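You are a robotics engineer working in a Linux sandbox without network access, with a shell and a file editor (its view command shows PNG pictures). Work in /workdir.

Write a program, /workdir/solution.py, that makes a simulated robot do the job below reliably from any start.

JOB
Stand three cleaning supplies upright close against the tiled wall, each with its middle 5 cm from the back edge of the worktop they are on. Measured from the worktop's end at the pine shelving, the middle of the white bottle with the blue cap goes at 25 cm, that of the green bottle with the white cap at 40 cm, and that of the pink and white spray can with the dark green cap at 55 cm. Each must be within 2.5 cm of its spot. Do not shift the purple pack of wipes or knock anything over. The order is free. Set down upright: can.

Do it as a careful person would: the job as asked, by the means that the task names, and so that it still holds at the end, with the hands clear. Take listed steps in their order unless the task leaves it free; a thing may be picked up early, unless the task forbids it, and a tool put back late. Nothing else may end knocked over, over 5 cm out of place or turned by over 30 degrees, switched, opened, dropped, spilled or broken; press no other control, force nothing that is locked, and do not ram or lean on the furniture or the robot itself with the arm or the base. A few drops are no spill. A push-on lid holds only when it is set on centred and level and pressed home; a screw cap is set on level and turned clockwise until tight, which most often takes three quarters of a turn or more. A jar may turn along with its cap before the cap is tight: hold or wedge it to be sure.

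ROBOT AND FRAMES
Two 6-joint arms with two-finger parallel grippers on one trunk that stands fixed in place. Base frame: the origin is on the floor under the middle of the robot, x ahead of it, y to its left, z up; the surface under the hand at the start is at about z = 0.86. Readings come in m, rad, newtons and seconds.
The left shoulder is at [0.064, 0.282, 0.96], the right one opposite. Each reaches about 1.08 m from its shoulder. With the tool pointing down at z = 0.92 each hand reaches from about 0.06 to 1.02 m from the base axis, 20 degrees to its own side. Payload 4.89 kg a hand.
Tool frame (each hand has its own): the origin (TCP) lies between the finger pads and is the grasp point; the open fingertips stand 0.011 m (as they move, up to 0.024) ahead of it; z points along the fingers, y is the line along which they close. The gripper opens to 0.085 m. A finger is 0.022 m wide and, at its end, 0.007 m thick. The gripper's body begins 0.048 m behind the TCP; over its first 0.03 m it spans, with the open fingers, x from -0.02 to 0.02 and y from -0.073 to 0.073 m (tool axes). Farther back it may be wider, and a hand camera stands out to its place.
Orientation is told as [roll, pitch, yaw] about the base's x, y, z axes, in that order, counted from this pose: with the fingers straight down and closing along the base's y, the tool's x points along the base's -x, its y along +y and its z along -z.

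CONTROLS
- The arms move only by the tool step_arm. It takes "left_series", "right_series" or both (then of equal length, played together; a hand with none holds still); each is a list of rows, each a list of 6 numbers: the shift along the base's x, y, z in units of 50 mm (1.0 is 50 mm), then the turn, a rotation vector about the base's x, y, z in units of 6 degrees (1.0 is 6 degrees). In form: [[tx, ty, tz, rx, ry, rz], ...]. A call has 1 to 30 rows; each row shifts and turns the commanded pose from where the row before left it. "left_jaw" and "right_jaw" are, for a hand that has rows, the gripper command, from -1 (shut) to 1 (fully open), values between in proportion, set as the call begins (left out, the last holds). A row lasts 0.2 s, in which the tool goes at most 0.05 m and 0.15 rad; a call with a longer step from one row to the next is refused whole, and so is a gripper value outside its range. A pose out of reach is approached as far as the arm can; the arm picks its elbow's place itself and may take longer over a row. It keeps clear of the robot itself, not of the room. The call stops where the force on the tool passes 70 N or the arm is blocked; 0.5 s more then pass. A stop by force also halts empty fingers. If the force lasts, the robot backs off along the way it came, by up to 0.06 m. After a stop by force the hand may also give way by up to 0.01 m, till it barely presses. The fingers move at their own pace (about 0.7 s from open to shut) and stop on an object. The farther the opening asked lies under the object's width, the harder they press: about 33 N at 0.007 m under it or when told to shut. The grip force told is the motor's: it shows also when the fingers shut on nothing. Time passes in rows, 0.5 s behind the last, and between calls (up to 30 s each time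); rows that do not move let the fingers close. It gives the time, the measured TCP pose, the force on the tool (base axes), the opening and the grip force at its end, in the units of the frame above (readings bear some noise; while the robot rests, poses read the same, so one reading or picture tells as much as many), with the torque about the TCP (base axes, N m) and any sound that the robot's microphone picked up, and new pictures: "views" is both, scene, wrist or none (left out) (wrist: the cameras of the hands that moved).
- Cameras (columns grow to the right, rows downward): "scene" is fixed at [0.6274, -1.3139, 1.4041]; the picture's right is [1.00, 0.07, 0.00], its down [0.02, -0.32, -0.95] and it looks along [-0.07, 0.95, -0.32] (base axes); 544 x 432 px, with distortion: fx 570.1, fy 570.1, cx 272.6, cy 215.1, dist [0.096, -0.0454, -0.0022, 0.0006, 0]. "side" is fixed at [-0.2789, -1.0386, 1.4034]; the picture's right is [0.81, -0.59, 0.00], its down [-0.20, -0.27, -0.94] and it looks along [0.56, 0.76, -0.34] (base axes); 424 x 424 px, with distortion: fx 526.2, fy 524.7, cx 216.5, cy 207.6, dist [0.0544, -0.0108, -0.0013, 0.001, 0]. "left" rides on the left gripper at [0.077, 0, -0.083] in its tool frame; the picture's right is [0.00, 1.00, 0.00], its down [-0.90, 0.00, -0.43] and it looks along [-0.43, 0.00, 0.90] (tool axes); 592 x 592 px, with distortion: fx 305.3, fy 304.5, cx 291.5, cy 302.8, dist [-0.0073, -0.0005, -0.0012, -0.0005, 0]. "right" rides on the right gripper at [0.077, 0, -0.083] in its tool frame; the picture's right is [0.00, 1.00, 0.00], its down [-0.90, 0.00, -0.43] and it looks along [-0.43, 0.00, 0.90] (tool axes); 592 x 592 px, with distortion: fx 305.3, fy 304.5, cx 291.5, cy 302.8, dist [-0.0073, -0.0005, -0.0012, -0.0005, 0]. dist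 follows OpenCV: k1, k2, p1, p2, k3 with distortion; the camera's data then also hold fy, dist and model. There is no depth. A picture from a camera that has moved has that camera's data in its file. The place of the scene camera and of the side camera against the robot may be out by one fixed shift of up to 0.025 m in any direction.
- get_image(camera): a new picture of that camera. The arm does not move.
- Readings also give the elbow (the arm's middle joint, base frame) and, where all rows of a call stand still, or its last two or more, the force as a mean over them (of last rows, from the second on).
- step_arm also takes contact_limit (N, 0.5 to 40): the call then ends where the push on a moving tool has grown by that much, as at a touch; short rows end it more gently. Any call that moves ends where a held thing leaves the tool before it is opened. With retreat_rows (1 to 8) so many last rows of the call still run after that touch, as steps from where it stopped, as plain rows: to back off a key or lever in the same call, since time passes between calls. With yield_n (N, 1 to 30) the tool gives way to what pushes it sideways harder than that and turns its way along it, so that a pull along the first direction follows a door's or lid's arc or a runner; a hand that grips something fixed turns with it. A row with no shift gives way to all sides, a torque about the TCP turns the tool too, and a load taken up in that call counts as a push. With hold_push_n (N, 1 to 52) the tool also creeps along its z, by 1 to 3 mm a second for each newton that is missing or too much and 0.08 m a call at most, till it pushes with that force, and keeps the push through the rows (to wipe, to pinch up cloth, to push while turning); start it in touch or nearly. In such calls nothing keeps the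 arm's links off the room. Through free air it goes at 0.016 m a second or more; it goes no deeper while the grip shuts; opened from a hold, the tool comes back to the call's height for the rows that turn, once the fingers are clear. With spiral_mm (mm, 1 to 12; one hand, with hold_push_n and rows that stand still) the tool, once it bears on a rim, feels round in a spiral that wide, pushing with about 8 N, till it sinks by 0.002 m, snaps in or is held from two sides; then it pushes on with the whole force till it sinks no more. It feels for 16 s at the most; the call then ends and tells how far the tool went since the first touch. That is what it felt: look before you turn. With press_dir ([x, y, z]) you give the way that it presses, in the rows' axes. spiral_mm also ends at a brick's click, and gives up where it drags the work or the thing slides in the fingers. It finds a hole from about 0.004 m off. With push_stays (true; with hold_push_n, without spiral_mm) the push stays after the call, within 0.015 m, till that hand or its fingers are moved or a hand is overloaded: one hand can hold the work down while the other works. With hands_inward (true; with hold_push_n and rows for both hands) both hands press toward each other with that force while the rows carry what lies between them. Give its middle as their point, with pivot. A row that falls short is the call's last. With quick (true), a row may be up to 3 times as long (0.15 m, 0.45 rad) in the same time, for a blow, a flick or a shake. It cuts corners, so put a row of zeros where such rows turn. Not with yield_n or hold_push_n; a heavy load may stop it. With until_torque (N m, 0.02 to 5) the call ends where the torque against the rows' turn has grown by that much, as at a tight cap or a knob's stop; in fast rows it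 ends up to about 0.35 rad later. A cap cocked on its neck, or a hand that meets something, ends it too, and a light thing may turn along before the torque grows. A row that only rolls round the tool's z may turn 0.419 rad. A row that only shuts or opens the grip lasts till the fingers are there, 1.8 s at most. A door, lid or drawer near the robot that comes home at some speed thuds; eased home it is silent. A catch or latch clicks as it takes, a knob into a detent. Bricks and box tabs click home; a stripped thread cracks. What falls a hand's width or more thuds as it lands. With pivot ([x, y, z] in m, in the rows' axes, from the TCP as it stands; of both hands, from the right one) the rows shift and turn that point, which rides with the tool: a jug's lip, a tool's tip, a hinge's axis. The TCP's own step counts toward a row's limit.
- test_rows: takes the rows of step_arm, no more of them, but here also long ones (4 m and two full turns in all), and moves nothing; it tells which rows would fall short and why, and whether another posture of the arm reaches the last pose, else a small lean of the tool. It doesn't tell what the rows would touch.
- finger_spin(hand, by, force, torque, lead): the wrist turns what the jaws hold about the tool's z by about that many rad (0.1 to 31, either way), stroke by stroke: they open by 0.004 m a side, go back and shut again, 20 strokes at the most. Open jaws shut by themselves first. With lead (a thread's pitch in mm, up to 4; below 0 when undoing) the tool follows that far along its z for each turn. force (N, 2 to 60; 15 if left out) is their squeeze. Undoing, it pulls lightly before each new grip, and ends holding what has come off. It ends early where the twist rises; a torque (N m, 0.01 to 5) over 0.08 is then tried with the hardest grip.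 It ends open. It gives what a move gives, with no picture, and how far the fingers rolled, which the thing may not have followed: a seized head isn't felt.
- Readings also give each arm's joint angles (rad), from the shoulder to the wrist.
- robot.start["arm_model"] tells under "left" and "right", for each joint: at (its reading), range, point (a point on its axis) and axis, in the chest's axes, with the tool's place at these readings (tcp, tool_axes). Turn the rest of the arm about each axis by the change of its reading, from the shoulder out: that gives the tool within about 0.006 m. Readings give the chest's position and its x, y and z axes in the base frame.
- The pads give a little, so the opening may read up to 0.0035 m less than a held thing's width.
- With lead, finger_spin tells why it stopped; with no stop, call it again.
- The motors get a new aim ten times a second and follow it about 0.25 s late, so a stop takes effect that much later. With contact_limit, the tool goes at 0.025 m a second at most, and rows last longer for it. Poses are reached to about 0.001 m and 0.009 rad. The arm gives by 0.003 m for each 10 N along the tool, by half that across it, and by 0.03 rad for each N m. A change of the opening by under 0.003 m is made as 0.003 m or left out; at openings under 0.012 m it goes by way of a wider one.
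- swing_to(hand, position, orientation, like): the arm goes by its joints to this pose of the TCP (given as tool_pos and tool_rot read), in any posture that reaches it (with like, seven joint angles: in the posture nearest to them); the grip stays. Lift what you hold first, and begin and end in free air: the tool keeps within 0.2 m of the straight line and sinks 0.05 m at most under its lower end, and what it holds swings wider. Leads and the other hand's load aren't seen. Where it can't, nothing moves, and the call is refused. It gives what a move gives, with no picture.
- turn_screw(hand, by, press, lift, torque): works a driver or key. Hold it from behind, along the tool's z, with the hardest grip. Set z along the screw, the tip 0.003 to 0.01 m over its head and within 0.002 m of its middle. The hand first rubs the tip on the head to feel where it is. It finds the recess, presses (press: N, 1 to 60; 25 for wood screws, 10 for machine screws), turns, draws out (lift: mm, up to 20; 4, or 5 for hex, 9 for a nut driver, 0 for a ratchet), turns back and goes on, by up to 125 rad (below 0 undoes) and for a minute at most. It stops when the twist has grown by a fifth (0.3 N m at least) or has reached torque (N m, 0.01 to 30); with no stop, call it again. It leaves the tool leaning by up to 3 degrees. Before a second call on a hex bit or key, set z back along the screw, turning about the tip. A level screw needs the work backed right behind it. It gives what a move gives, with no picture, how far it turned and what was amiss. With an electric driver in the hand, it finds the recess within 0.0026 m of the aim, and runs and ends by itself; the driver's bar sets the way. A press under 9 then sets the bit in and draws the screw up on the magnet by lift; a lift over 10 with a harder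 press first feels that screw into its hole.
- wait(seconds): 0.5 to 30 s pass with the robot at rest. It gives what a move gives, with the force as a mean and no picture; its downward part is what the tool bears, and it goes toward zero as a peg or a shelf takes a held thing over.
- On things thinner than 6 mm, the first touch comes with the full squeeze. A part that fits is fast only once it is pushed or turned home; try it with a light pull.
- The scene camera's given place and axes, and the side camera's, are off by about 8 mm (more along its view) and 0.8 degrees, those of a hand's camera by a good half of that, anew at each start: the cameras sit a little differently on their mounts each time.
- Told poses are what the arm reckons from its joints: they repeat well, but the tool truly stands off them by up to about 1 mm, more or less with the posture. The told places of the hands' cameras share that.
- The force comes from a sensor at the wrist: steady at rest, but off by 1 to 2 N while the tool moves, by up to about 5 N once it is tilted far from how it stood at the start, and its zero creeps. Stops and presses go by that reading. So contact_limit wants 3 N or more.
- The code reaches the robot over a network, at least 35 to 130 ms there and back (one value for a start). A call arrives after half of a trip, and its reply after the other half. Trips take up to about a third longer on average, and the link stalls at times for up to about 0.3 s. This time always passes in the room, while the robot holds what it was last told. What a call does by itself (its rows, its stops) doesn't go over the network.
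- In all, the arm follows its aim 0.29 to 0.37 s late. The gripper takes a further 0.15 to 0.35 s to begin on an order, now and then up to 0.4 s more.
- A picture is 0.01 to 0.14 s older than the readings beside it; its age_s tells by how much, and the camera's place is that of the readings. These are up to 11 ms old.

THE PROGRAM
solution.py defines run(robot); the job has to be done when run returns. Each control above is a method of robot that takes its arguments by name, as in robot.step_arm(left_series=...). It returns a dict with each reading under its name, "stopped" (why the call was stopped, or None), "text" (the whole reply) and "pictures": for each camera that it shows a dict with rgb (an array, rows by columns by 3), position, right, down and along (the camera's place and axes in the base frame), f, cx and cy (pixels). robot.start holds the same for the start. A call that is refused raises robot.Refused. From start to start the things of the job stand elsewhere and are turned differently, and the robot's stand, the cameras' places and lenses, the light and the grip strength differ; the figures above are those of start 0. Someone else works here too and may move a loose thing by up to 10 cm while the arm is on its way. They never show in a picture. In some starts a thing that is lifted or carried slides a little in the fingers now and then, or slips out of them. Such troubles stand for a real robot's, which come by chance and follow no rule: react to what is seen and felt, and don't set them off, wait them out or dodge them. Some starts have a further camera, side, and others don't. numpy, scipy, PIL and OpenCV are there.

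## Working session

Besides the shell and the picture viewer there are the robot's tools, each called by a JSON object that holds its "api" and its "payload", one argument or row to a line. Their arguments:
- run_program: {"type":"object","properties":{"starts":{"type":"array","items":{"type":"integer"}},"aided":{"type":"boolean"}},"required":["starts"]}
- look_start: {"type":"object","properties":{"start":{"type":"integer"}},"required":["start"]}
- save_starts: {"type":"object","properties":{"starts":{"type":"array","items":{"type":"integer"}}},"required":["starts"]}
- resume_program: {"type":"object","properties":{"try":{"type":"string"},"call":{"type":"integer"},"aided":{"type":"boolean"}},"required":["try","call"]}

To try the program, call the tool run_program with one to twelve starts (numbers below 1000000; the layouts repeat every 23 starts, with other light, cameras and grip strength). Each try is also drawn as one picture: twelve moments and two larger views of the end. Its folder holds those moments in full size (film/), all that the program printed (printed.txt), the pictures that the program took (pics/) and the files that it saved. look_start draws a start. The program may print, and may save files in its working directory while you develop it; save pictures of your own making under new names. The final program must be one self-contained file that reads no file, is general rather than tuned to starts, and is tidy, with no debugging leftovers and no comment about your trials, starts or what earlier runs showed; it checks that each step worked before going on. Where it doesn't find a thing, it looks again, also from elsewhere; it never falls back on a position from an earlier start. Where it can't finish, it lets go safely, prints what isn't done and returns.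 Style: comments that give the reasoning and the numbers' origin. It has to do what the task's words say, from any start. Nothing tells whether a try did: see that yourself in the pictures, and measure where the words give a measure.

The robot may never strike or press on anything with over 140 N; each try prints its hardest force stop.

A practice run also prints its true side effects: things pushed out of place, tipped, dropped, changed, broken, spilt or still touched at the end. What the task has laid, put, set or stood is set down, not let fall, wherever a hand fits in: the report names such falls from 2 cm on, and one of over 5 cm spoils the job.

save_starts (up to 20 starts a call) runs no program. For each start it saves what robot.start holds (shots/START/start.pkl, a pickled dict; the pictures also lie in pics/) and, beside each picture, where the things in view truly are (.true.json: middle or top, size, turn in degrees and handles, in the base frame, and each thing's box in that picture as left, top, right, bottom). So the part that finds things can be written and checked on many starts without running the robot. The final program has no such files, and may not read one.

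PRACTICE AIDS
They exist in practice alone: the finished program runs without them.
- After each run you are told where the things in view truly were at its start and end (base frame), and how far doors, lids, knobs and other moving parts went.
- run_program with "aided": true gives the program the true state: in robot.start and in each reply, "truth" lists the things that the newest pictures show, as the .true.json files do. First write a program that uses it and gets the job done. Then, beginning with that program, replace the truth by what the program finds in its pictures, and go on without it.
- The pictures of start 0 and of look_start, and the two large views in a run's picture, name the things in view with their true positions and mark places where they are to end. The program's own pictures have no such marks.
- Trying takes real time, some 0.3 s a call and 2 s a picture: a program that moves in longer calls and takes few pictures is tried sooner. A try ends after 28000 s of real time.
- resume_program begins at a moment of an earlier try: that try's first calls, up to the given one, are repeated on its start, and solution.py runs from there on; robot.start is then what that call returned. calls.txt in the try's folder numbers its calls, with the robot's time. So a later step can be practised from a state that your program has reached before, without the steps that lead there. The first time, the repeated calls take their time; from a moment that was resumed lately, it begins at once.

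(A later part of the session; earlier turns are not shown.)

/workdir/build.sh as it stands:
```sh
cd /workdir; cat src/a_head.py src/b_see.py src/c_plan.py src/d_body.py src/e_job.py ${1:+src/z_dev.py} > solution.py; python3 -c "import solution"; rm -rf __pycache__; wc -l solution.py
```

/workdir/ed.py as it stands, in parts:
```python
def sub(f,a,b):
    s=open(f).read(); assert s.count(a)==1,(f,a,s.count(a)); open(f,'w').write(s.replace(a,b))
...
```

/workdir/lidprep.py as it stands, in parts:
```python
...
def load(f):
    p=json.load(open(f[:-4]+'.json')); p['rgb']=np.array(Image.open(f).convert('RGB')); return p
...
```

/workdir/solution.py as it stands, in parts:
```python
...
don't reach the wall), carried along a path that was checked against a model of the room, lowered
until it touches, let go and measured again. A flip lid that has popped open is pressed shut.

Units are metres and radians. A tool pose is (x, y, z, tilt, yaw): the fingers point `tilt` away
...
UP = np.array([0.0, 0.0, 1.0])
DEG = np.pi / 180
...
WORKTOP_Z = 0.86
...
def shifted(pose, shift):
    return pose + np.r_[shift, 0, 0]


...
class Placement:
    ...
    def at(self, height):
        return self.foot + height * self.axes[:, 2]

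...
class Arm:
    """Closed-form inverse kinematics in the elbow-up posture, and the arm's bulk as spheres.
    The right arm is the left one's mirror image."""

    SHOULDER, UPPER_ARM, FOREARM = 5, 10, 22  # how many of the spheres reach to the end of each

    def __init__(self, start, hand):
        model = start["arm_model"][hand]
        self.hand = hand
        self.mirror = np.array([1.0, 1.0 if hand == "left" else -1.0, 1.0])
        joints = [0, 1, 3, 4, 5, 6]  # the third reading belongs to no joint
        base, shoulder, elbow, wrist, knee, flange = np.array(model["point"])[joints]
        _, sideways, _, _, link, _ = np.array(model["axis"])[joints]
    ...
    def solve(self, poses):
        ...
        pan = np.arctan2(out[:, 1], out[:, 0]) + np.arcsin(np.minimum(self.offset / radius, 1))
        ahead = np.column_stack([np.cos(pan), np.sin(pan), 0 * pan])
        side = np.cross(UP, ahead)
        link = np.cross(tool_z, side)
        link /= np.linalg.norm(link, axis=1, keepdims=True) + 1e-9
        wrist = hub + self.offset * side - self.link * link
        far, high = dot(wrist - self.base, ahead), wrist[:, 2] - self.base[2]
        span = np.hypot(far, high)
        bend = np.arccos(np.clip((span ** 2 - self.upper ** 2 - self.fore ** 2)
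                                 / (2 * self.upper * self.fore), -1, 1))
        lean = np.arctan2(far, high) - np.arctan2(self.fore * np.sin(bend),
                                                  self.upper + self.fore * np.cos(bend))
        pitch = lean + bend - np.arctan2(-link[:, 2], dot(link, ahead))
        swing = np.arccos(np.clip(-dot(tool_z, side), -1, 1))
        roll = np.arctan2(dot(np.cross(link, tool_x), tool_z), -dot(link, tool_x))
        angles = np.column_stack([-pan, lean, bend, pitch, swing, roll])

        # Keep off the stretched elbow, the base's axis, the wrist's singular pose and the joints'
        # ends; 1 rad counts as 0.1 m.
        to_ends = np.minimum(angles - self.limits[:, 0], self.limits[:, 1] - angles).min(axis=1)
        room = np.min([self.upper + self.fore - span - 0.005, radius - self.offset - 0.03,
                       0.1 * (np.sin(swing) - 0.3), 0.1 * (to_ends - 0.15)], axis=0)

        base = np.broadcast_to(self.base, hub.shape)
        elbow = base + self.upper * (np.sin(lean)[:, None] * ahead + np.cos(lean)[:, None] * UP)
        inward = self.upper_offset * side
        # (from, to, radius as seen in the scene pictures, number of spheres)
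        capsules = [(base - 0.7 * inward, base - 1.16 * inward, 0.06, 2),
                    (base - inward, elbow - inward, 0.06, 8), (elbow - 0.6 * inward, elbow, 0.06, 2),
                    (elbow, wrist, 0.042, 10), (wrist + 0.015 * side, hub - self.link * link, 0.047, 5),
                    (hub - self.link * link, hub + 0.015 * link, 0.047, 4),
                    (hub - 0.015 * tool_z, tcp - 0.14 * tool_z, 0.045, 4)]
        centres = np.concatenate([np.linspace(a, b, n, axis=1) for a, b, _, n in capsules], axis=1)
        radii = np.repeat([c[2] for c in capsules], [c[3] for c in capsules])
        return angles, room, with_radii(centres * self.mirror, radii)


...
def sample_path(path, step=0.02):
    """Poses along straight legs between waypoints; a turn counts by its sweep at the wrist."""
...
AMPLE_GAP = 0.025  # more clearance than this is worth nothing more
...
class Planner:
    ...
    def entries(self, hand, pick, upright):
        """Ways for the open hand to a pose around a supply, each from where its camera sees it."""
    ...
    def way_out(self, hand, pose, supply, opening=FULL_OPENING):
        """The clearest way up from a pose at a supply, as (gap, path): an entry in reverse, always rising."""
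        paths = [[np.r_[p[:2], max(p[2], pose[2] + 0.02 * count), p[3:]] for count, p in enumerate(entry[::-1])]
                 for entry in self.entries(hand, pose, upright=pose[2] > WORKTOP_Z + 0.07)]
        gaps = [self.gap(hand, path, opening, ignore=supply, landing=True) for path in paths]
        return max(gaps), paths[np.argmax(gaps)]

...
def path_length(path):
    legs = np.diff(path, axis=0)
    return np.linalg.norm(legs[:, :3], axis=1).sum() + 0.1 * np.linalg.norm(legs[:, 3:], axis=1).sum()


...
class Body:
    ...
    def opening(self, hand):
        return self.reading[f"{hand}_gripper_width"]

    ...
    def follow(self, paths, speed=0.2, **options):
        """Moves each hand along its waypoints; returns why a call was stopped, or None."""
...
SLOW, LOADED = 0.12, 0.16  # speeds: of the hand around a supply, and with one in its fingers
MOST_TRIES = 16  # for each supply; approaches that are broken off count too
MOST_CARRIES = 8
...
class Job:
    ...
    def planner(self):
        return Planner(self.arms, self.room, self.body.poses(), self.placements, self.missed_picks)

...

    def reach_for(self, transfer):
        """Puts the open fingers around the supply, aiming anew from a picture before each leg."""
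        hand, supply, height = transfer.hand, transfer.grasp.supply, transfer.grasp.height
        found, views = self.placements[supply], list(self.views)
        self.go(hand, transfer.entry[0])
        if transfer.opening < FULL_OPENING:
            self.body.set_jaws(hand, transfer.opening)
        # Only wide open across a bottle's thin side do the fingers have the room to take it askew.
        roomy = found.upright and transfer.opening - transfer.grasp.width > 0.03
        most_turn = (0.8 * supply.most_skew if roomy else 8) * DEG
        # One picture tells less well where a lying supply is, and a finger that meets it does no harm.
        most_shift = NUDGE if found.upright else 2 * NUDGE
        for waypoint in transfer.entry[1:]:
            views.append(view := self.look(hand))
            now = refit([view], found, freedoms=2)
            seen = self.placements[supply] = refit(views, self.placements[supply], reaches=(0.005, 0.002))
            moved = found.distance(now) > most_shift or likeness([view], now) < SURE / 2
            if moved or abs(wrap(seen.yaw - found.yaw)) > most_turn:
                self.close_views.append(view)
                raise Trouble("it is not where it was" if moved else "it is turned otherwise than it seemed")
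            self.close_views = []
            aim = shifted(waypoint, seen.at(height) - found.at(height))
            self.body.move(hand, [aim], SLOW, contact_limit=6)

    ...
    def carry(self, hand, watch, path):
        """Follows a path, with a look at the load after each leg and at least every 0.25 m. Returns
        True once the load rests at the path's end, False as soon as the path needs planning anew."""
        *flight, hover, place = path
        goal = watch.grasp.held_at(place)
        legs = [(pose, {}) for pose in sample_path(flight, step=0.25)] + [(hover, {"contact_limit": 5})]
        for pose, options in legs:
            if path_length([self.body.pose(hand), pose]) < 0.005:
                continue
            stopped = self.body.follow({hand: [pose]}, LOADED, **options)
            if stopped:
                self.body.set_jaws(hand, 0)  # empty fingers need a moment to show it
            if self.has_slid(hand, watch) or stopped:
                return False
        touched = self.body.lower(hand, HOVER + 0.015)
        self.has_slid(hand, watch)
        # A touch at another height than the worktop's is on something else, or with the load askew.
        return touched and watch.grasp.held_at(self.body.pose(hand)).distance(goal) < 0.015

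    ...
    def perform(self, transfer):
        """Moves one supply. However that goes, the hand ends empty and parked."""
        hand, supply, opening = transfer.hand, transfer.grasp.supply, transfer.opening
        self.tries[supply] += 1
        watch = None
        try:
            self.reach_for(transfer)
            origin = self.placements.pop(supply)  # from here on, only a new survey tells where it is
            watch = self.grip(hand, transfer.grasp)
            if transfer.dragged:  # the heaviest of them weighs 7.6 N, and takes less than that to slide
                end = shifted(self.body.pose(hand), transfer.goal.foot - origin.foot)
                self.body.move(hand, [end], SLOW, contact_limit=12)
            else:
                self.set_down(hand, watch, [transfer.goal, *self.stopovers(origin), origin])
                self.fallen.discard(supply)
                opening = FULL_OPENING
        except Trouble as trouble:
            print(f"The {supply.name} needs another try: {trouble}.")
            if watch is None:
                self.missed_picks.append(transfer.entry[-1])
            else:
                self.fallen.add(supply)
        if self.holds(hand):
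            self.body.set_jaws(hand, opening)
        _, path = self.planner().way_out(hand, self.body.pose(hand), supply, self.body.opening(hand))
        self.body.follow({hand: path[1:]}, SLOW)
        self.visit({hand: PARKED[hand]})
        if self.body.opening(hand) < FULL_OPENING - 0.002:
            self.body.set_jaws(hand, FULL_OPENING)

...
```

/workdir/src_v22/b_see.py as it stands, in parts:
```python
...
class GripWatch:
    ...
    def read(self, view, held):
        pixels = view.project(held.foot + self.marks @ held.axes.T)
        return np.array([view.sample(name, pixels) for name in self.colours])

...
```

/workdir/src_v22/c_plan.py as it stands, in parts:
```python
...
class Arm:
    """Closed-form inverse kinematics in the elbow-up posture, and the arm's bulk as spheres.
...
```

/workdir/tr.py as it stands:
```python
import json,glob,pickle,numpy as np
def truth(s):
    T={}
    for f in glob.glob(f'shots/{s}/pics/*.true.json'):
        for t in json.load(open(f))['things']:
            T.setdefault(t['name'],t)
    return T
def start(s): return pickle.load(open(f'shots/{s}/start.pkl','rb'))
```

{"api": "run_program", "payload": {
  "starts": [2306]
}}

```text
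start 2306: the program ran to its end; ended at 59 s after 26 calls; force stops 0; side effects: none; picture: runs/041_start2306/film.png
truly, at the start (base frame, m): cream cleaner middle [0.277, 0.185, 0.963], turned 0.0 degrees; kitchen unit worktop top [0.591, -0.253, 0.86], turned -90.0 degrees; washing-up liquid middle [0.554, 0.154, 0.972], turned 0.0 degrees; air freshener can middle [0.424, -0.192, 0.957], turned -64.0 degrees; pack of floor wipes middle [0.332, -0.516, 0.886], turned -168.0 degrees; lid middle [0.424, -0.192, 1.05], turned -64.0 degrees; cream cleaner flip lid middle [0.277, 0.185, 1.07], turned to -0.0 degrees (shut 0.0, open 150.0); sponge middle [0.53, -0.22, 0.876]; nail brush middle [0.615, -0.03, 0.877], turned 88.0 degrees; wooden scrubbing brush middle [0.54, 0.23, 0.907], turned 0.0 degrees; spray arm middle [0.545, -0.02, 0.868], turned 84.0 degrees; steel scourer middle [0.64, -0.28, 0.877]; vinegar bowl middle [0.55, -0.39, 0.894], turned 0.0 degrees; water mister button middle [0.734, 0.321, 0.981], slid to -0.0 (shut 0.0, open 0.004); water mister cap middle [0.734, 0.321, 0.978], turned -70.0 degrees; towel roll middle [0.616, 0.48, 1.051]
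truly, at the end (base frame, m): cream cleaner middle [0.277, 0.185, 0.963], turned 0.0 degrees; kitchen unit worktop top [0.591, -0.253, 0.86], turned -90.0 degrees; washing-up liquid middle [0.554, 0.154, 0.972], turned 0.0 degrees; air freshener can middle [0.424, -0.192, 0.957], turned -64.0 degrees; pack of floor wipes middle [0.332, -0.516, 0.886], turned -168.0 degrees; sesame jar middle [0.582, 0.518, 1.544], turned -90.0 degrees; cream cleaner flip lid middle [0.277, 0.185, 1.07], turned to -0.0 degrees (shut 0.0, open 150.0); sign slider middle [0.592, 0.523, 1.278], slid to 0.0 (shut 0.0, open 0.058); lid middle [0.424, -0.192, 1.05], turned -64.0 degrees; dishwasher sign middle [0.621, 0.528, 1.278], turned 0.0 degrees
truly, parts that move: cream cleaner flip lid turns from 0 (shut) to 150 (open) degrees: -0 at the start, -0 to -0 on the way, -0 at the end; water mister button slides from 0 (shut) to 4 (open) mm: -0 at the start, -0 to -0 on the way, -0 at the end; sign slider slides from 0 (shut) to 58 (open) mm: 0 at the start, 0 to 0 on the way, 0 at the end; vinegar mister button slides from 0 (shut) to 4 (open) mm: -0 at the start, -0 to -0 on the way, -0 at the end; soap mister button slides from 0 (shut) to 4 (open) mm: -0 at the start, -0 to -0 on the way, -0 at the end
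0.04 [ 0.609 -0.155  1.25  -0.552 -0.773] None model [0.487 0.669] [ 0.258 -0.407  1.336] read [0.49  0.661] [0.2589, -0.3998, 1.335]
0.02 [ 0.634 -0.143  1.25  -0.552 -0.773] None model [0.592 0.5  ] [ 0.296 -0.401  1.313] read [0.588 0.504] [0.2949, -0.394, 1.313]
0.01 [ 0.646 -0.137  1.25  -0.552 -0.773] None model [0.664 0.372] [ 0.321 -0.397  1.295] read [0.668 0.363] [0.3219, -0.39, 1.293]
0.006 [ 0.651 -0.134  1.25  -0.552 -0.773] None model [0.682 0.345] [ 0.327 -0.396  1.29 ] read [0.672 0.365] [0.3231, -0.3902, 1.2931]
0.003 [ 0.655 -0.133  1.25  -0.552 -0.773] None model [0.716 0.281] [ 0.338 -0.394  1.281] read [0.728 0.258] [0.3409, -0.386, 1.277]
0.0 [ 0.659 -0.131  1.25  -0.552 -0.773] None model [0.749 0.219] [ 0.348 -0.392  1.271] read [0.747 0.223] [0.3472, -0.3849, 1.2719]
0.04 [ 0.644 -0.138  1.25  -0.154 -0.664] None model [0.483 0.656] [ 0.254 -0.382  1.336] read [0.48  0.661] [0.251, -0.375, 1.337]
0.02 [ 0.668 -0.126  1.25  -0.154 -0.664] None model [0.576 0.509] [ 0.287 -0.372  1.316] read [0.579 0.503] [0.2859, -0.3648, 1.3162]
0.01 [ 0.68  -0.12   1.25  -0.154 -0.664] None model [0.649 0.386] [ 0.311 -0.366  1.299] read [0.654 0.377] [0.3109, -0.358, 1.2971]
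0.006 [ 0.685 -0.118  1.25  -0.154 -0.664] None model [0.683 0.326] [ 0.322 -0.363  1.29 ] read [0.681 0.33 ] [0.3199, -0.357, 1.2898]
0.003 [ 0.689 -0.116  1.25  -0.154 -0.664] None model [0.71  0.275] [ 0.331 -0.361  1.282] read [0.705 0.284] [0.3279, -0.3551, 1.284]
0.0 [ 0.692 -0.115  1.25  -0.154 -0.664] None model [0.743 0.213] [ 0.341 -0.358  1.273] read [0.771 0.159] [0.3481, -0.3489, 1.2651]
0.04 [ 0.833 -0.046  1.3    0.9   -0.3  ] None model [0.677 0.66 ] [ 0.3   -0.306  1.291] read [0.674 0.665] [0.2972, -0.3001, 1.292]
```

```bash
cd /workdir && cat > /tmp/v.py <<'E'
import sys,pickle,json,numpy as np,cv2,glob
sys.path.insert(0,'/workdir')
exec(open('/workdir/src/a_head.py').read()+open('/workdir/src/b_see.py').read()+open('/workdir/src/c_plan.py').read())
import re
src=open('/workdir/src/z_dev.py').read()
M=eval(re.search(r'_ARM_MODEL = (.*)',src).group(1))
start={'arm_model':M,'chest position':[0,0,.96]}
arm=Arm(start,'right')
im=cv2.imread('runs/040_start2306/film/04_175s.png'); print(im.shape)
print(glob.glob('runs/040_start2306/pics/000*'))
j=json.load(open('runs/040_start2306/pics/000_scene.json')) if glob.glob('runs/040_start2306/pics/000_scene.json') else None
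print(j)
cv2.imwrite('/tmp/f.png',cv2.resize(im,None,fx=2.2,fy=2.2,interpolation=cv2.INTER_CUBIC))
E
python3 /tmp/v.py; ls runs/040_start2306/pics | head -5; ls shots | head -40
```

```text
(400, 640, 3)
['runs/040_start2306/pics/000_scene.png', 'runs/040_start2306/pics/000_left.json', 'runs/040_start2306/pics/000_left.png', 'runs/040_start2306/pics/000_scene.json', 'runs/040_start2306/pics/000_right.png', 'runs/040_start2306/pics/000_side.json', 'runs/040_start2306/pics/000_right.json', 'runs/040_start2306/pics/000_side.png']
{'position': [0.8085, -1.2132, 1.9146], 'right': [0.9655, 0.2602, 0.0], 'down': [0.1648, -0.6114, -0.774], 'along': [-0.2014, 0.7473, -0.6332], 'f': 570.1, 'cx': 272.6, 'cy': 215.1, 'fy': 570.1, 'dist': [0.096, -0.0454, -0.0022, 0.0006, 0], 'model': 'radial', 'age_s': 0.025}
000_left.json
000_left.png
000_right.json
000_right.png
000_scene.json
0
1
10
11
12
13
14
15
16
17
18
19
2
20
21
22
23
24
25
26
27
28
29
3
30
31
32
33
34
35
36
37
38
39
4
5
6
7
8
9
```

View /tmp/f.png

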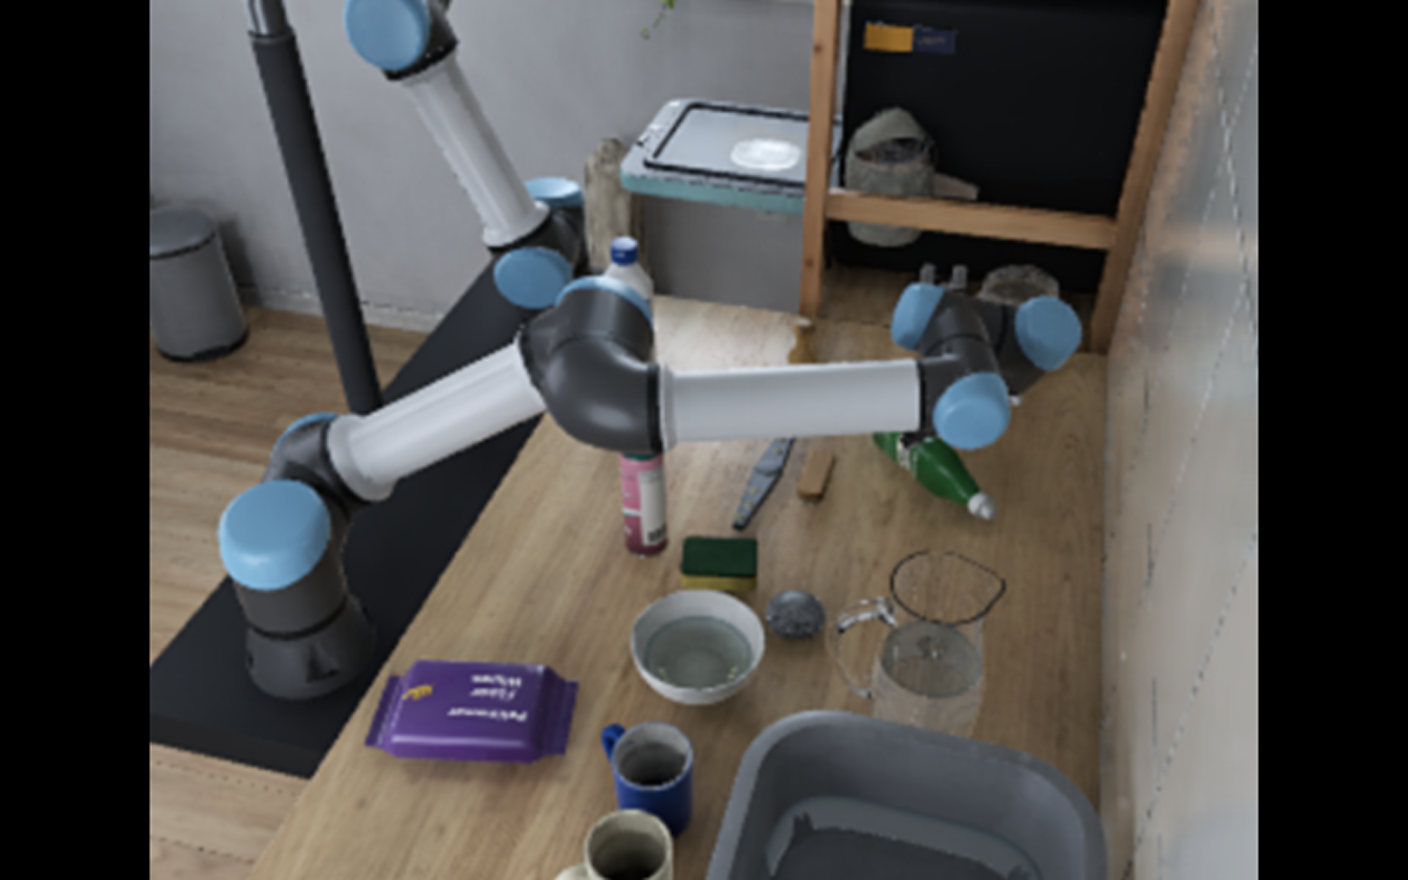

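```bash
cd /workdir && cat ed.py && cat tall2.py && sed -n 1,80p tlie.py && nproc
```

```text
def sub(f,a,b):
    s=open(f).read(); assert s.count(a)==1,(f,a,s.count(a)); open(f,'w').write(s.replace(a,b))
def between(f,a,b,new):
    s=open(f).read(); i=s.index(a); j=s.index(b,i); open(f,'w').write(s[:i]+new+s[j:])
A,B,C,D,J,Z=['src/%s.py'%f for f in 'a_head b_see c_plan d_body e_job z_dev'.split()]
"""offline: whole sequence, with the true clearance of hand and links to the other things at pick and place"""
import sys; LAY=sys.argv[1:]; sys.argv=['x','k']
exec(open('tlie.py').read())
OWN=('cream cleaner','washing-up','air fresh','kitchen unit','lid')
def true_gap(T,sp):
    best=(1,'')
    for n,t in T.items():
        if n.startswith(OWN) or 'centre' not in t: continue
        if 'size' in t and len(t['size'])==3 and 'foot_top_z' in t:
            a=np.radians(t['yaw']); Rm=np.array([[np.cos(a),-np.sin(a),0],[np.sin(a),np.cos(a),0],[0,0,1]])
            loc=with_radii((sp[:,:3]-[*t['centre'][:2],0])@Rm,sp[:,3]); h=np.array(t['size'])/2
            g=box_gap(loc,(-h[0],-h[1],t['foot_top_z'][0]),(h[0],h[1],t['foot_top_z'][1]))
        elif 'corners' in t:
            c=np.array(t['corners']); g=box_gap(sp,(*c[:,:2].min(0),.86),(*c[:,:2].max(0),t['top_z']))
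        else: continue
        best=min(best,(g,n))
    return best
for s in map(int,LAY):
    T=truth(s); w=T['kitchen unit worktop']['top']; r=R(); r.start=start(s)
    j=Job(r); j.room=Room(w[0]+.4,w[1]+.65,0); j.placements={u:true_placement(globals(),u,T) for u in SUPPLIES}
    j.body.poses=lambda:dict(PARKED); j.wipes=np.array(T['pack of floor wipes']['centre']); stub(j); out=[]; t0=time.time()
    for n in range(9):
        t=j.next_transfer()
        if not t: break
        g=t.grasp; p=j.placements[g.supply]
        way=j.planner().carry(t.hand,g,t.entry[-1],t.goal) if j.room.off_spot(t.goal)<.02 else None
        poses=sample_path(t.entry)
        if way: poses=np.vstack([poses,sample_path(way[1])])
        sp=np.concatenate([j.arms[t.hand].solve(poses)[2],carried(hand_spheres(t.opening),poses)],axis=1).reshape(-1,4)
        tg=true_gap(T,sp)
        if way and j.room.local(way[1][-3][:3])[2]-j.room.local(way[1][-1][:3])[2]>.05: out.append('HIGH')
        j.placements[g.supply]=t.goal; d=np.linalg.norm((p.middle-t.goal.middle)[:2])
        out.append('%s%s(d%.2f h%d t%d%s m%.3f%s)%s'%(g.supply.name[0],t.hand[0].upper(),j.room.local(p.middle)[0],g.height*1e3,g.tilt/DEG,'' if g.firm else ' W',t.merit,' !%s %.3f'%(tg[1],tg[0]) if tg[0]<.015 else '','' if j.room.off_spot(t.goal)<.02 else '>%s d%.2f'%('DRAG' if t.dragged else 'up' if t.goal.upright else 'lie',d)))
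    print(s,'ok' if all(j.room.off_spot(p)<.02 for p in j.placements.values()) else 'FAIL','x%.2f'%j.room.x,*out,'%.0fs'%(time.time()-t0),flush=True)
"""offline: can a supply that lies at a random place be brought to its spot?  tlie.py first last"""
import sys,time
src=''.join(open('src/%s.py'%f).read() for f in 'a_head b_see c_plan d_body e_job'.split())
src=src.replace("        return min(AMPLE_GAP, *gaps)","        self.last=np.round(gaps,3)\n        return min(AMPLE_GAP, *gaps)").replace("            return min(room.min(), -0.001)","            self.last=('reach',room.min().round(3),room.argmin(),len(room),np.abs(np.diff(angles, axis=0)).max(initial=0).round(2))\n            return min(room.min(), -0.001)")
exec(src)
np.set_printoptions(linewidth=200,suppress=True,legacy='1.25')
from tr import *; from ds import true_placement
class R: pass
def spot(j,u): return j.spots(Placement.standing(u,0,0,0))[0]
def case(k):
    rng=np.random.default_rng(abs(k)); s=int(rng.integers(23))
    if k==-1: s=0
    if k==-9: s=9
    if k==-116: s=1
    if k==-119: s=4
    T=truth(s); w=T['kitchen unit worktop']['top']; r=R(); r.start=start(s)
    j=Job(r); j.room=Room(w[0]+.4,w[1]+.65,0); j.placements={u:true_placement(globals(),u,T) for u in SUPPLIES}
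    j.body.poses=lambda:dict(PARKED); j.wipes=np.array(T['pack of floor wipes']['centre'])
    if k==-9: return j,GREEN,s
    if k==-116:
        j.placements[GREEN]=Placement.lying(GREEN,.774,.19,-14*DEG); return j,GREEN,s
    if k==-119:
        j.placements[GREEN]=Placement.standing(GREEN,1.003,-.054,-77*DEG); j.placements[WHITE]=Placement.lying(WHITE,.917,-.074,-42*DEG); return j,WHITE,s
    if k==-1:
        j.placements[GREEN]=spot(j,GREEN); j.placements[WHITE]=Placement.lying(WHITE,.787,-.045,-121*DEG); return j,WHITE,s
    u=SUPPLIES[rng.integers(3)]
    for v in SUPPLIES:
        if rng.random()<.5 or not j.placements[v].upright: j.placements[v]=spot(j,v)
    while True:
        p=Placement.lying(u,*j.room.point(rng.uniform(.06,.75),rng.uniform(.12,.72))[:2],rng.uniform(-np.pi,np.pi)); sp=p.spheres(); loc=with_radii(j.room.local(sp[:,:3]),sp[:,3])
        if min(sphere_gap(sp,j.placements[v].spheres()) for v in SUPPLIES if v is not u)>0 and min(box_gap(loc,*b) for b in Planner.SOLIDS)>0: break
    j.placements[u]=p; return j,u,s
def case2(k):
    if k<1000: return case(k)
    for n in range(1000):
        j,u,s=case((k-1000)*1000+n)
        d,a,_=j.room.local(j.placements[u].middle)
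        if (d<.33 and .2<a<.58) if k<2000 else d<.14: return j,u,s
def stub(j):
    def bare(views,placement,leaving,margin):
        sp=placement.spheres()*[1,1,0,1]+[0,0,0,margin]; loc=j.room.local(sp[:,:3])
        return (loc[:,0]+sp[:,3]).max()<.8 and (loc[:,1]-sp[:,3]).min()>0 and (loc[:,0]-sp[:,3]).min()>min(0,j.room.local(leaving.spheres()[:,:3])[:,0].min()-.045) and sphere_gap(sp,np.r_[j.wipes[:2],0,.1])>0 and all(sphere_gap(p.spheres()*[1,1,0,1],sp)>-margin/2 for p in j.placements.values() if p.supply is not leaving.supply)
    globals()['is_bare']=bare
if __name__=='__main__':
  ks=range(int(sys.argv[1]),int(sys.argv[2])) if sys.argv[1]!='k' else map(int,sys.argv[2:])
  for k in ks:
    j,u,s=case2(k); stub(j); p=j.placements[u]; t0=time.time(); out=[]
    head='%d L%d bk%.2f %s d%.2f a%.2f y%d others %s:'%(k,s,j.room.x,u.name[:5],*j.room.local(p.at(.11))[:2],p.yaw/DEG,[v.name[0] for v in SUPPLIES if j.room.off_spot(j.placements[v])<.02])
    for n in range(8):
        t=j.next_transfer()
        if not t: break
        if isinstance(t,Stroke):
            j.placements[t.goal.supply]=t.goal; out.append('RAKE%s(t%d y%d)>%s'%(t.hand[0].upper(),t.path[0][3]/DEG,t.path[0][4]/DEG,j.room.local(t.goal.middle)[:2].round(2))); continue
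        g=t.grasp; d=np.linalg.norm((j.placements[g.supply].middle-t.goal.middle)[:2]); j.placements[g.supply]=t.goal
        out.append('%s%s(h%d t%d%s)%s'%(g.supply.name[0],t.hand[0].upper(),g.height*1e3,g.tilt/DEG,'' if g.firm else ' W','' if j.room.off_spot(t.goal)<.02 else '>%s%.2f'%('DRAG' if t.dragged else 'up' if t.goal.upright else 'lie',d)))
        if j.room.off_spot(j.placements[u])<.02: break
    print('ok  ' if j.room.off_spot(j.placements[u])<.02 else 'FAIL',head,*out,'%.0fs'%(time.time()-t0),flush=True)
2
```

```bash
cd /workdir && diff -rq src src_v22; cat > /tmp/e.py <<'E'
from ed import *
# elbow: lower and wider
sub(C,'''        bend = np.arccos(np.clip((span ** 2 - self.upper ** 2 - self.fore ** 2)
                                 / (2 * self.upper * self.fore), -1, 1))
        lean = np.arctan2(far, high) - np.arctan2(self.fore * np.sin(bend),
                                                  self.upper + self.fore * np.cos(bend))
''','''        # The elbow sinks fast as the arm nears its full stretch, so its bulk is reckoned for 4 mm more of that.
        spans = np.array([span, span + 0.004])
        bends = np.arccos(np.clip((spans ** 2 - self.upper ** 2 - self.fore ** 2)
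                                  / (2 * self.upper * self.fore), -1, 1))
        bend, (lean, low_lean) = bends[0], np.arctan2(far, high) - np.arctan2(
            self.fore * np.sin(bends), self.upper + self.fore * np.cos(bends))
''')
sub(C,"np.sin(lean)[:, None] * ahead + np.cos(lean)[:, None] * UP","np.sin(low_lean)[:, None] * ahead + np.cos(low_lean)[:, None] * UP")
sub(C,"(elbow - 0.6 * inward, elbow, 0.06, 2),","(elbow - 1.1 * inward, elbow, 0.065, 5),")
sub(C,"SHOULDER, UPPER_ARM, FOREARM = 5, 10, 22","SHOULDER, UPPER_ARM, FOREARM = 5, 10, 25")
# descents by feel
sub(J,'''        legs = [(pose, {}) for pose in sample_path(flight, step=0.25)] + [(hover, {"contact_limit": 5})]
        for pose, options in legs:
            if path_length([self.body.pose(hand), pose]) < 0.005:
                continue
            stopped = self.body.follow({hand: [pose]}, LOADED, **options)
''','''        for pose in [*sample_path(flight, step=0.25), hover]:
            here = self.body.pose(hand)
            if path_length([here, pose]) < 0.005:
                continue
            # A load that has slid down in the fingers meets the worktop early, so the hand sinks by feel.
            feeling = {"contact_limit": 5} if pose is hover or pose[2] < here[2] - 0.01 else {}
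            stopped = self.body.follow({hand: [pose]}, LOADED, **feeling)
''')
# back the way it came
sub(J,'''    def reach_for(self, transfer):
        """Puts the open fingers around the supply, aiming anew from a picture before each leg."""''',
'''    def reach_for(self, transfer, way_back):
        """Puts the open fingers around the supply, aiming anew from a picture before each leg. The poses
        that the legs begin at are noted in `way_back`."""''')
sub(J,'''            aim = shifted(waypoint, seen.at(height) - found.at(height))
''','''            way_back.insert(0, self.body.pose(hand))
            aim = shifted(waypoint, seen.at(height) - found.at(height))
''')
sub(J,'''        watch = None
        try:
            self.reach_for(transfer)
''','''        watch, way_back = None, []
        try:
            self.reach_for(transfer, way_back)
''')
sub(J,'''        _, path = self.planner().way_out(hand, self.body.pose(hand), supply, self.body.opening(hand))
        self.body.follow({hand: path[1:]}, SLOW)
''','''        if watch:
            _, (_, *way_back) = self.planner().way_out(hand, self.body.pose(hand), supply, self.body.opening(hand))
        if way_back:
            self.body.follow({hand: way_back}, SLOW)
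''')
sub(J,"MOST_TRIES = 16","MOST_TRIES = 24")
sub(A,'''until it touches, let go and measured again. A flip lid that has popped open is pressed shut.
''','''until it touches, let go and measured again. One that has slipped out and fallen over is stood up
again, after sliding it to where there is room if need be. A flip lid that has popped open is
pressed shut.
''')
E
PYTHONPATH=. python3 /tmp/e.py && sh build.sh && awk 'length>120' solution.py; grep -n "class GripWatch" -A12 src/b_see.py | head -30; grep -n "__bool__\|__len__" src/b_see.py
```

```text
Only in src: z_elbow.py
1650 solution.py
211:class GripWatch:
212-    """Follows a supply between the pads, where it can slide and swing. Its foot is mostly out of
213-    the holding hand's picture, so its labels are matched to how they looked when it was gripped."""
214-
215-    UNITS = np.array([0.02, 0.015, 8 * DEG, 5 * DEG, 15 * DEG])  # height, back, tilt, sideways lean, spin
216-
217-    def __init__(self, view, pose, grasp):
218-        supply = grasp.supply
219-        heights = np.arange(0.004, supply.height, 0.003)
220-        rings = np.column_stack([heights, *supply.half_widths(heights)])
221-        held = grasp.held_at(pose)
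222-        points = held.surface(rings, FINE_CIRCLE).reshape(len(rings), -1, 3)
223-        outward, to_camera = points - held.at(heights[:, None])[:, None], view.position - points
```

```bash
cd /workdir && (OMP_NUM_THREADS=1 python3 tall2.py $(seq 0 11) > /tmp/a1.txt 2>&1 & OMP_NUM_THREADS=1 python3 tall2.py $(seq 12 22) > /tmp/a2.txt 2>&1; wait); cat /tmp/a1.txt /tmp/a2.txt
```

```text
0 ok x0.99 gR(d0.67 h105 t50 m0.074) sR(d0.54 h135 t56 m0.067) wR(d0.45 h120 t55 m0.066 !wooden scrubbing brush 0.008) 9s
1 ok x0.99 gR(d0.60 h105 t50 m0.074) sR(d0.57 h138 t49 m0.063) wR(d0.42 h120 t55 m0.062 !wooden scrubbing brush 0.009) 10s
2 ok x0.99 gR(d0.53 h105 t50 m0.070) sR(d0.56 h135 t56 m0.063) wR(d0.75 h120 t55 m0.045) 20s
3 ok x0.99 wL(d0.87 h100 t52 W m0.025) gL(d0.59 h105 t50 m0.075) sL(d0.61 h135 t56 m0.070) 6s
4 ok x1.04 gR(d0.67 h105 t50 m0.074) wR(d0.57 h120 t55 m0.061) sR(d0.67 h135 t56 m0.056) 10s
5 ok x0.99 sR(d0.76 h138 t49 m0.062) wL(d0.53 h143 t37 m0.055) gR(d0.70 h105 t50 m0.055) 10s
6 ok x0.99 gR(d0.44 h105 t50 m0.072 !wooden scrubbing brush 0.001) sR(d0.57 h138 t49 m0.065) wR(d0.71 h120 t55 m0.045) 14s
7 ok x0.99 wL(d0.61 h120 t55 m0.059) gL(d0.71 h105 t50 m0.073) sR(d0.57 h138 t49 m0.066) 13s
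8 ok x1.04 gR(d0.77 h105 t50 m0.063) sR(d0.58 h135 t56 m0.059) wR(d0.74 h120 t55 m0.052) 12s
9 ok x1.04 gR(d0.19 h100 t78 W m0.085)>lie d0.05 gR(d0.20 h100 t52 W m0.098)>up d0.15 gR(d0.35 h130 t36 m0.048) sR(d0.60 h135 t56 m0.061) wR(d0.72 h120 t55 m0.060) 47s
10 ok x0.99 gR(d0.74 h105 t50 m0.052) sR(d0.66 h138 t49 m0.065) wR(d0.75 h120 t55 m0.045) 15s
11 ok x0.99 sR(d0.67 h135 t56 m0.065) gR(d0.54 h105 t50 m0.075) wR(d0.55 h120 t55 m0.028) 19s
12 ok x1.04 gR(d0.66 h105 t50 m0.066) sR(d0.65 h135 t56 m0.062) wL(d0.49 h143 t37 W m0.087)>up d0.05 wL(d0.49 h143 t37 m0.057) 26s
13 ok x0.99 sL(d0.73 h135 t56 m0.072) gL(d0.72 h105 t50 m0.017) wL(d0.46 h130 t46 W m0.083 !wooden scrubbing brush 0.015)>up d0.05 wL(d0.46 h130 t46 m0.059) 34s
14 ok x0.99 wR(d0.50 h120 t55 m0.044) sR(d0.53 h135 t56 m0.063) gR(d0.73 h105 t50 m0.054) 12s
15 ok x0.99 gL(d0.72 h105 t50 m0.065) wR(d0.58 h120 t55 m0.073) sR(d0.53 h135 t56 m0.066) 11s
16 ok x1.04 gR(d0.75 h105 t50 m0.062) sR(d0.66 h135 t56 m0.062) wL(d0.54 h120 t55 m0.061) 11s
17 ok x0.99 sR(d0.60 h135 t56 m0.065) gR(d0.58 h130 t36 m0.036) wR(d0.76 h120 t55 m0.054) 11s
18 ok x1.04 gR(d0.75 h105 t50 m0.069) sR(d0.70 h135 t56 m0.065) wR(d0.49 h120 t55 m0.053) 13s
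19 ok x0.99 sR(d0.74 h138 t49 m0.062) gR(d0.59 h105 t50 m0.053) wR(d0.53 h120 t55 m0.053) 8s
20 ok x0.99 gL(d0.72 h105 t50 m0.073) sR(d0.76 h135 t56 m0.060) wL(d0.55 h130 t46 m0.053) 12s
21 ok x0.99 sR(d0.58 h135 t56 m0.064) wR(d0.57 h120 t55 m0.074) gL(d0.72 h105 t50 W m0.105)>up d0.05 gL(d0.68 h105 t50 m0.060) 22s
22 ok x0.99 gR(d0.65 h105 t50 m0.074) sL(d0.55 h135 t56 m0.069) wL(d0.56 h143 t37 m0.047) 10s
```

```bash
cd /workdir && cat > /tmp/e.py <<'E'
from ed import *
sub(C,'''        paths = [[np.r_[p[:2], max(p[2], pose[2] + 0.02 * count), p[3:]] for count, p in enumerate(entry[::-1])]
                 for entry in self.entries(hand, pose, upright=pose[2] > WORKTOP_Z + 0.07)]
''','''        high = pose[2] > WORKTOP_Z + 0.07
        if high and pose[3] < 10 * DEG:  # over any supply that lies, and too steep to be around one that stands
            return AMPLE_GAP, [pose]
        paths = [[np.r_[p[:2], max(p[2], pose[2] + 0.02 * count), p[3:]] for count, p in enumerate(entry[::-1])]
                 for entry in self.entries(hand, pose, upright=high)]
''')
E
PYTHONPATH=. python3 /tmp/e.py && sh build.sh && awk 'length>120' solution.py
sed 's#src/%s.py#src_v22/%s.py#' tlie.py > tlie_old.py
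(OMP_NUM_THREADS=1 timeout 560 python3 tlie.py 1000 1030 > /tmp/n1.txt 2>&1 & OMP_NUM_THREADS=1 timeout 560 python3 tlie_old.py 1000 1030 > /tmp/o1.txt 2>&1; wait); cat /tmp/n1.txt | cut -c1-200; echo; cut -c1-5 /tmp/o1.txt | tr '\n' ' '
```

```text
1653 solution.py
ok   1000 L10 bk0.99 green d0.27 a0.38 y117 others []: gR(h100 t52 W)>up0.05 sR(h138 t49) gR(h130 t36) 38s
ok   1001 L20 bk0.99 green d0.23 a0.41 y-104 others ['w']: gL(h100 t52 W)>up0.05 gL(h105 t50) 20s
ok   1002 L18 bk1.04 white d0.22 a0.28 y75 others []: wL(h100 t90 W)>lie0.10 wL(h112 t65 W)>up0.15 gR(h105 t50) sR(h135 t56) wR(h120 t55) 85s
ok   1003 L17 bk0.99 green d0.25 a0.23 y41 others ['w', 's']: gR(h100 t90 W)>lie0.05 gR(h100 t58 W)>up0.10 gL(h105 t50) 57s
ok   1004 L20 bk0.99 green d0.20 a0.29 y147 others []: gL(h100 t90 W)>lie0.05 gL(h100 t58 W)>up0.00 sR(h135 t56) wL(h143 t37) gL(h130 t36) 67s
ok   1005 L10 bk0.99 white d0.18 a0.42 y75 others ['s']: wL(h100 t65 W)>up0.05 wL(h143 t37) 19s
ok   1006 L17 bk0.99 green d0.28 a0.31 y79 others ['s']: gR(h100 t65 W)>up0.10 gR(h130 t36) 26s
ok   1007 L21 bk0.99 spray d0.19 a0.34 y-118 others []: sR(h100 t52) 2s
ok   1008 L3 bk0.99 spray d0.26 a0.35 y-144 others ['w']: sL(h100 t52) 1s
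ok   1009 L5 bk0.99 green d0.28 a0.36 y-41 others []: gL(h100 t65 W)>up0.05 sR(h138 t49) gR(h105 t50) 21s
ok   1010 L10 bk0.99 spray d0.27 a0.29 y-169 others ['g']: sR(h100 t52) 5s
ok   1011 L20 bk0.99 spray d0.13 a0.32 y172 others ['w']: sR(h112 t52)>lie0.10 sR(h112 t52) 16s
ok   1012 L3 bk0.99 white d0.31 a0.50 y-105 others ['s']: wL(h100 t65 W)>up0.05 gL(h105 t50) wL(h143 t37) 27s
ok   1013 L17 bk0.99 spray d0.15 a0.26 y4 others []: sR(h100 t115)>lie0.15 sR(h100 t52) 37s
ok   1014 L11 bk0.99 spray d0.14 a0.28 y94 others []: sL(h100 t90)>lie0.10 sL(h100 t65)>up0.05 sR(h135 t56) 83s
ok   1015 L10 bk0.99 white d0.23 a0.42 y-38 others []: wR(h100 t65 W)>up0.05 wL(h120 t55) 26s

ok    ok    ok    ok    ok    ok    ok    ok    ok    ok    ok    ok    ok    ok    ok    ok    
```

```bash
cd /workdir && rm -f tlie_old.py && cp -r src src_v23 && cp solution.py solution_v23.py && md5sum solution.py && grep -n "open(\|pickle\|_LOG\|truth" solution.py; tail -12 solution.py
```

```text
f7928902594f8572ea081aec320e8ccb  solution.py


def run(robot):
    job = Job(robot)
    try:
        job.take_bearings()
        job.survey()
        while job.advance():
            job.survey()
    except Trouble as trouble:
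        print(f"Stopped: {trouble}.")
    job.report()
```

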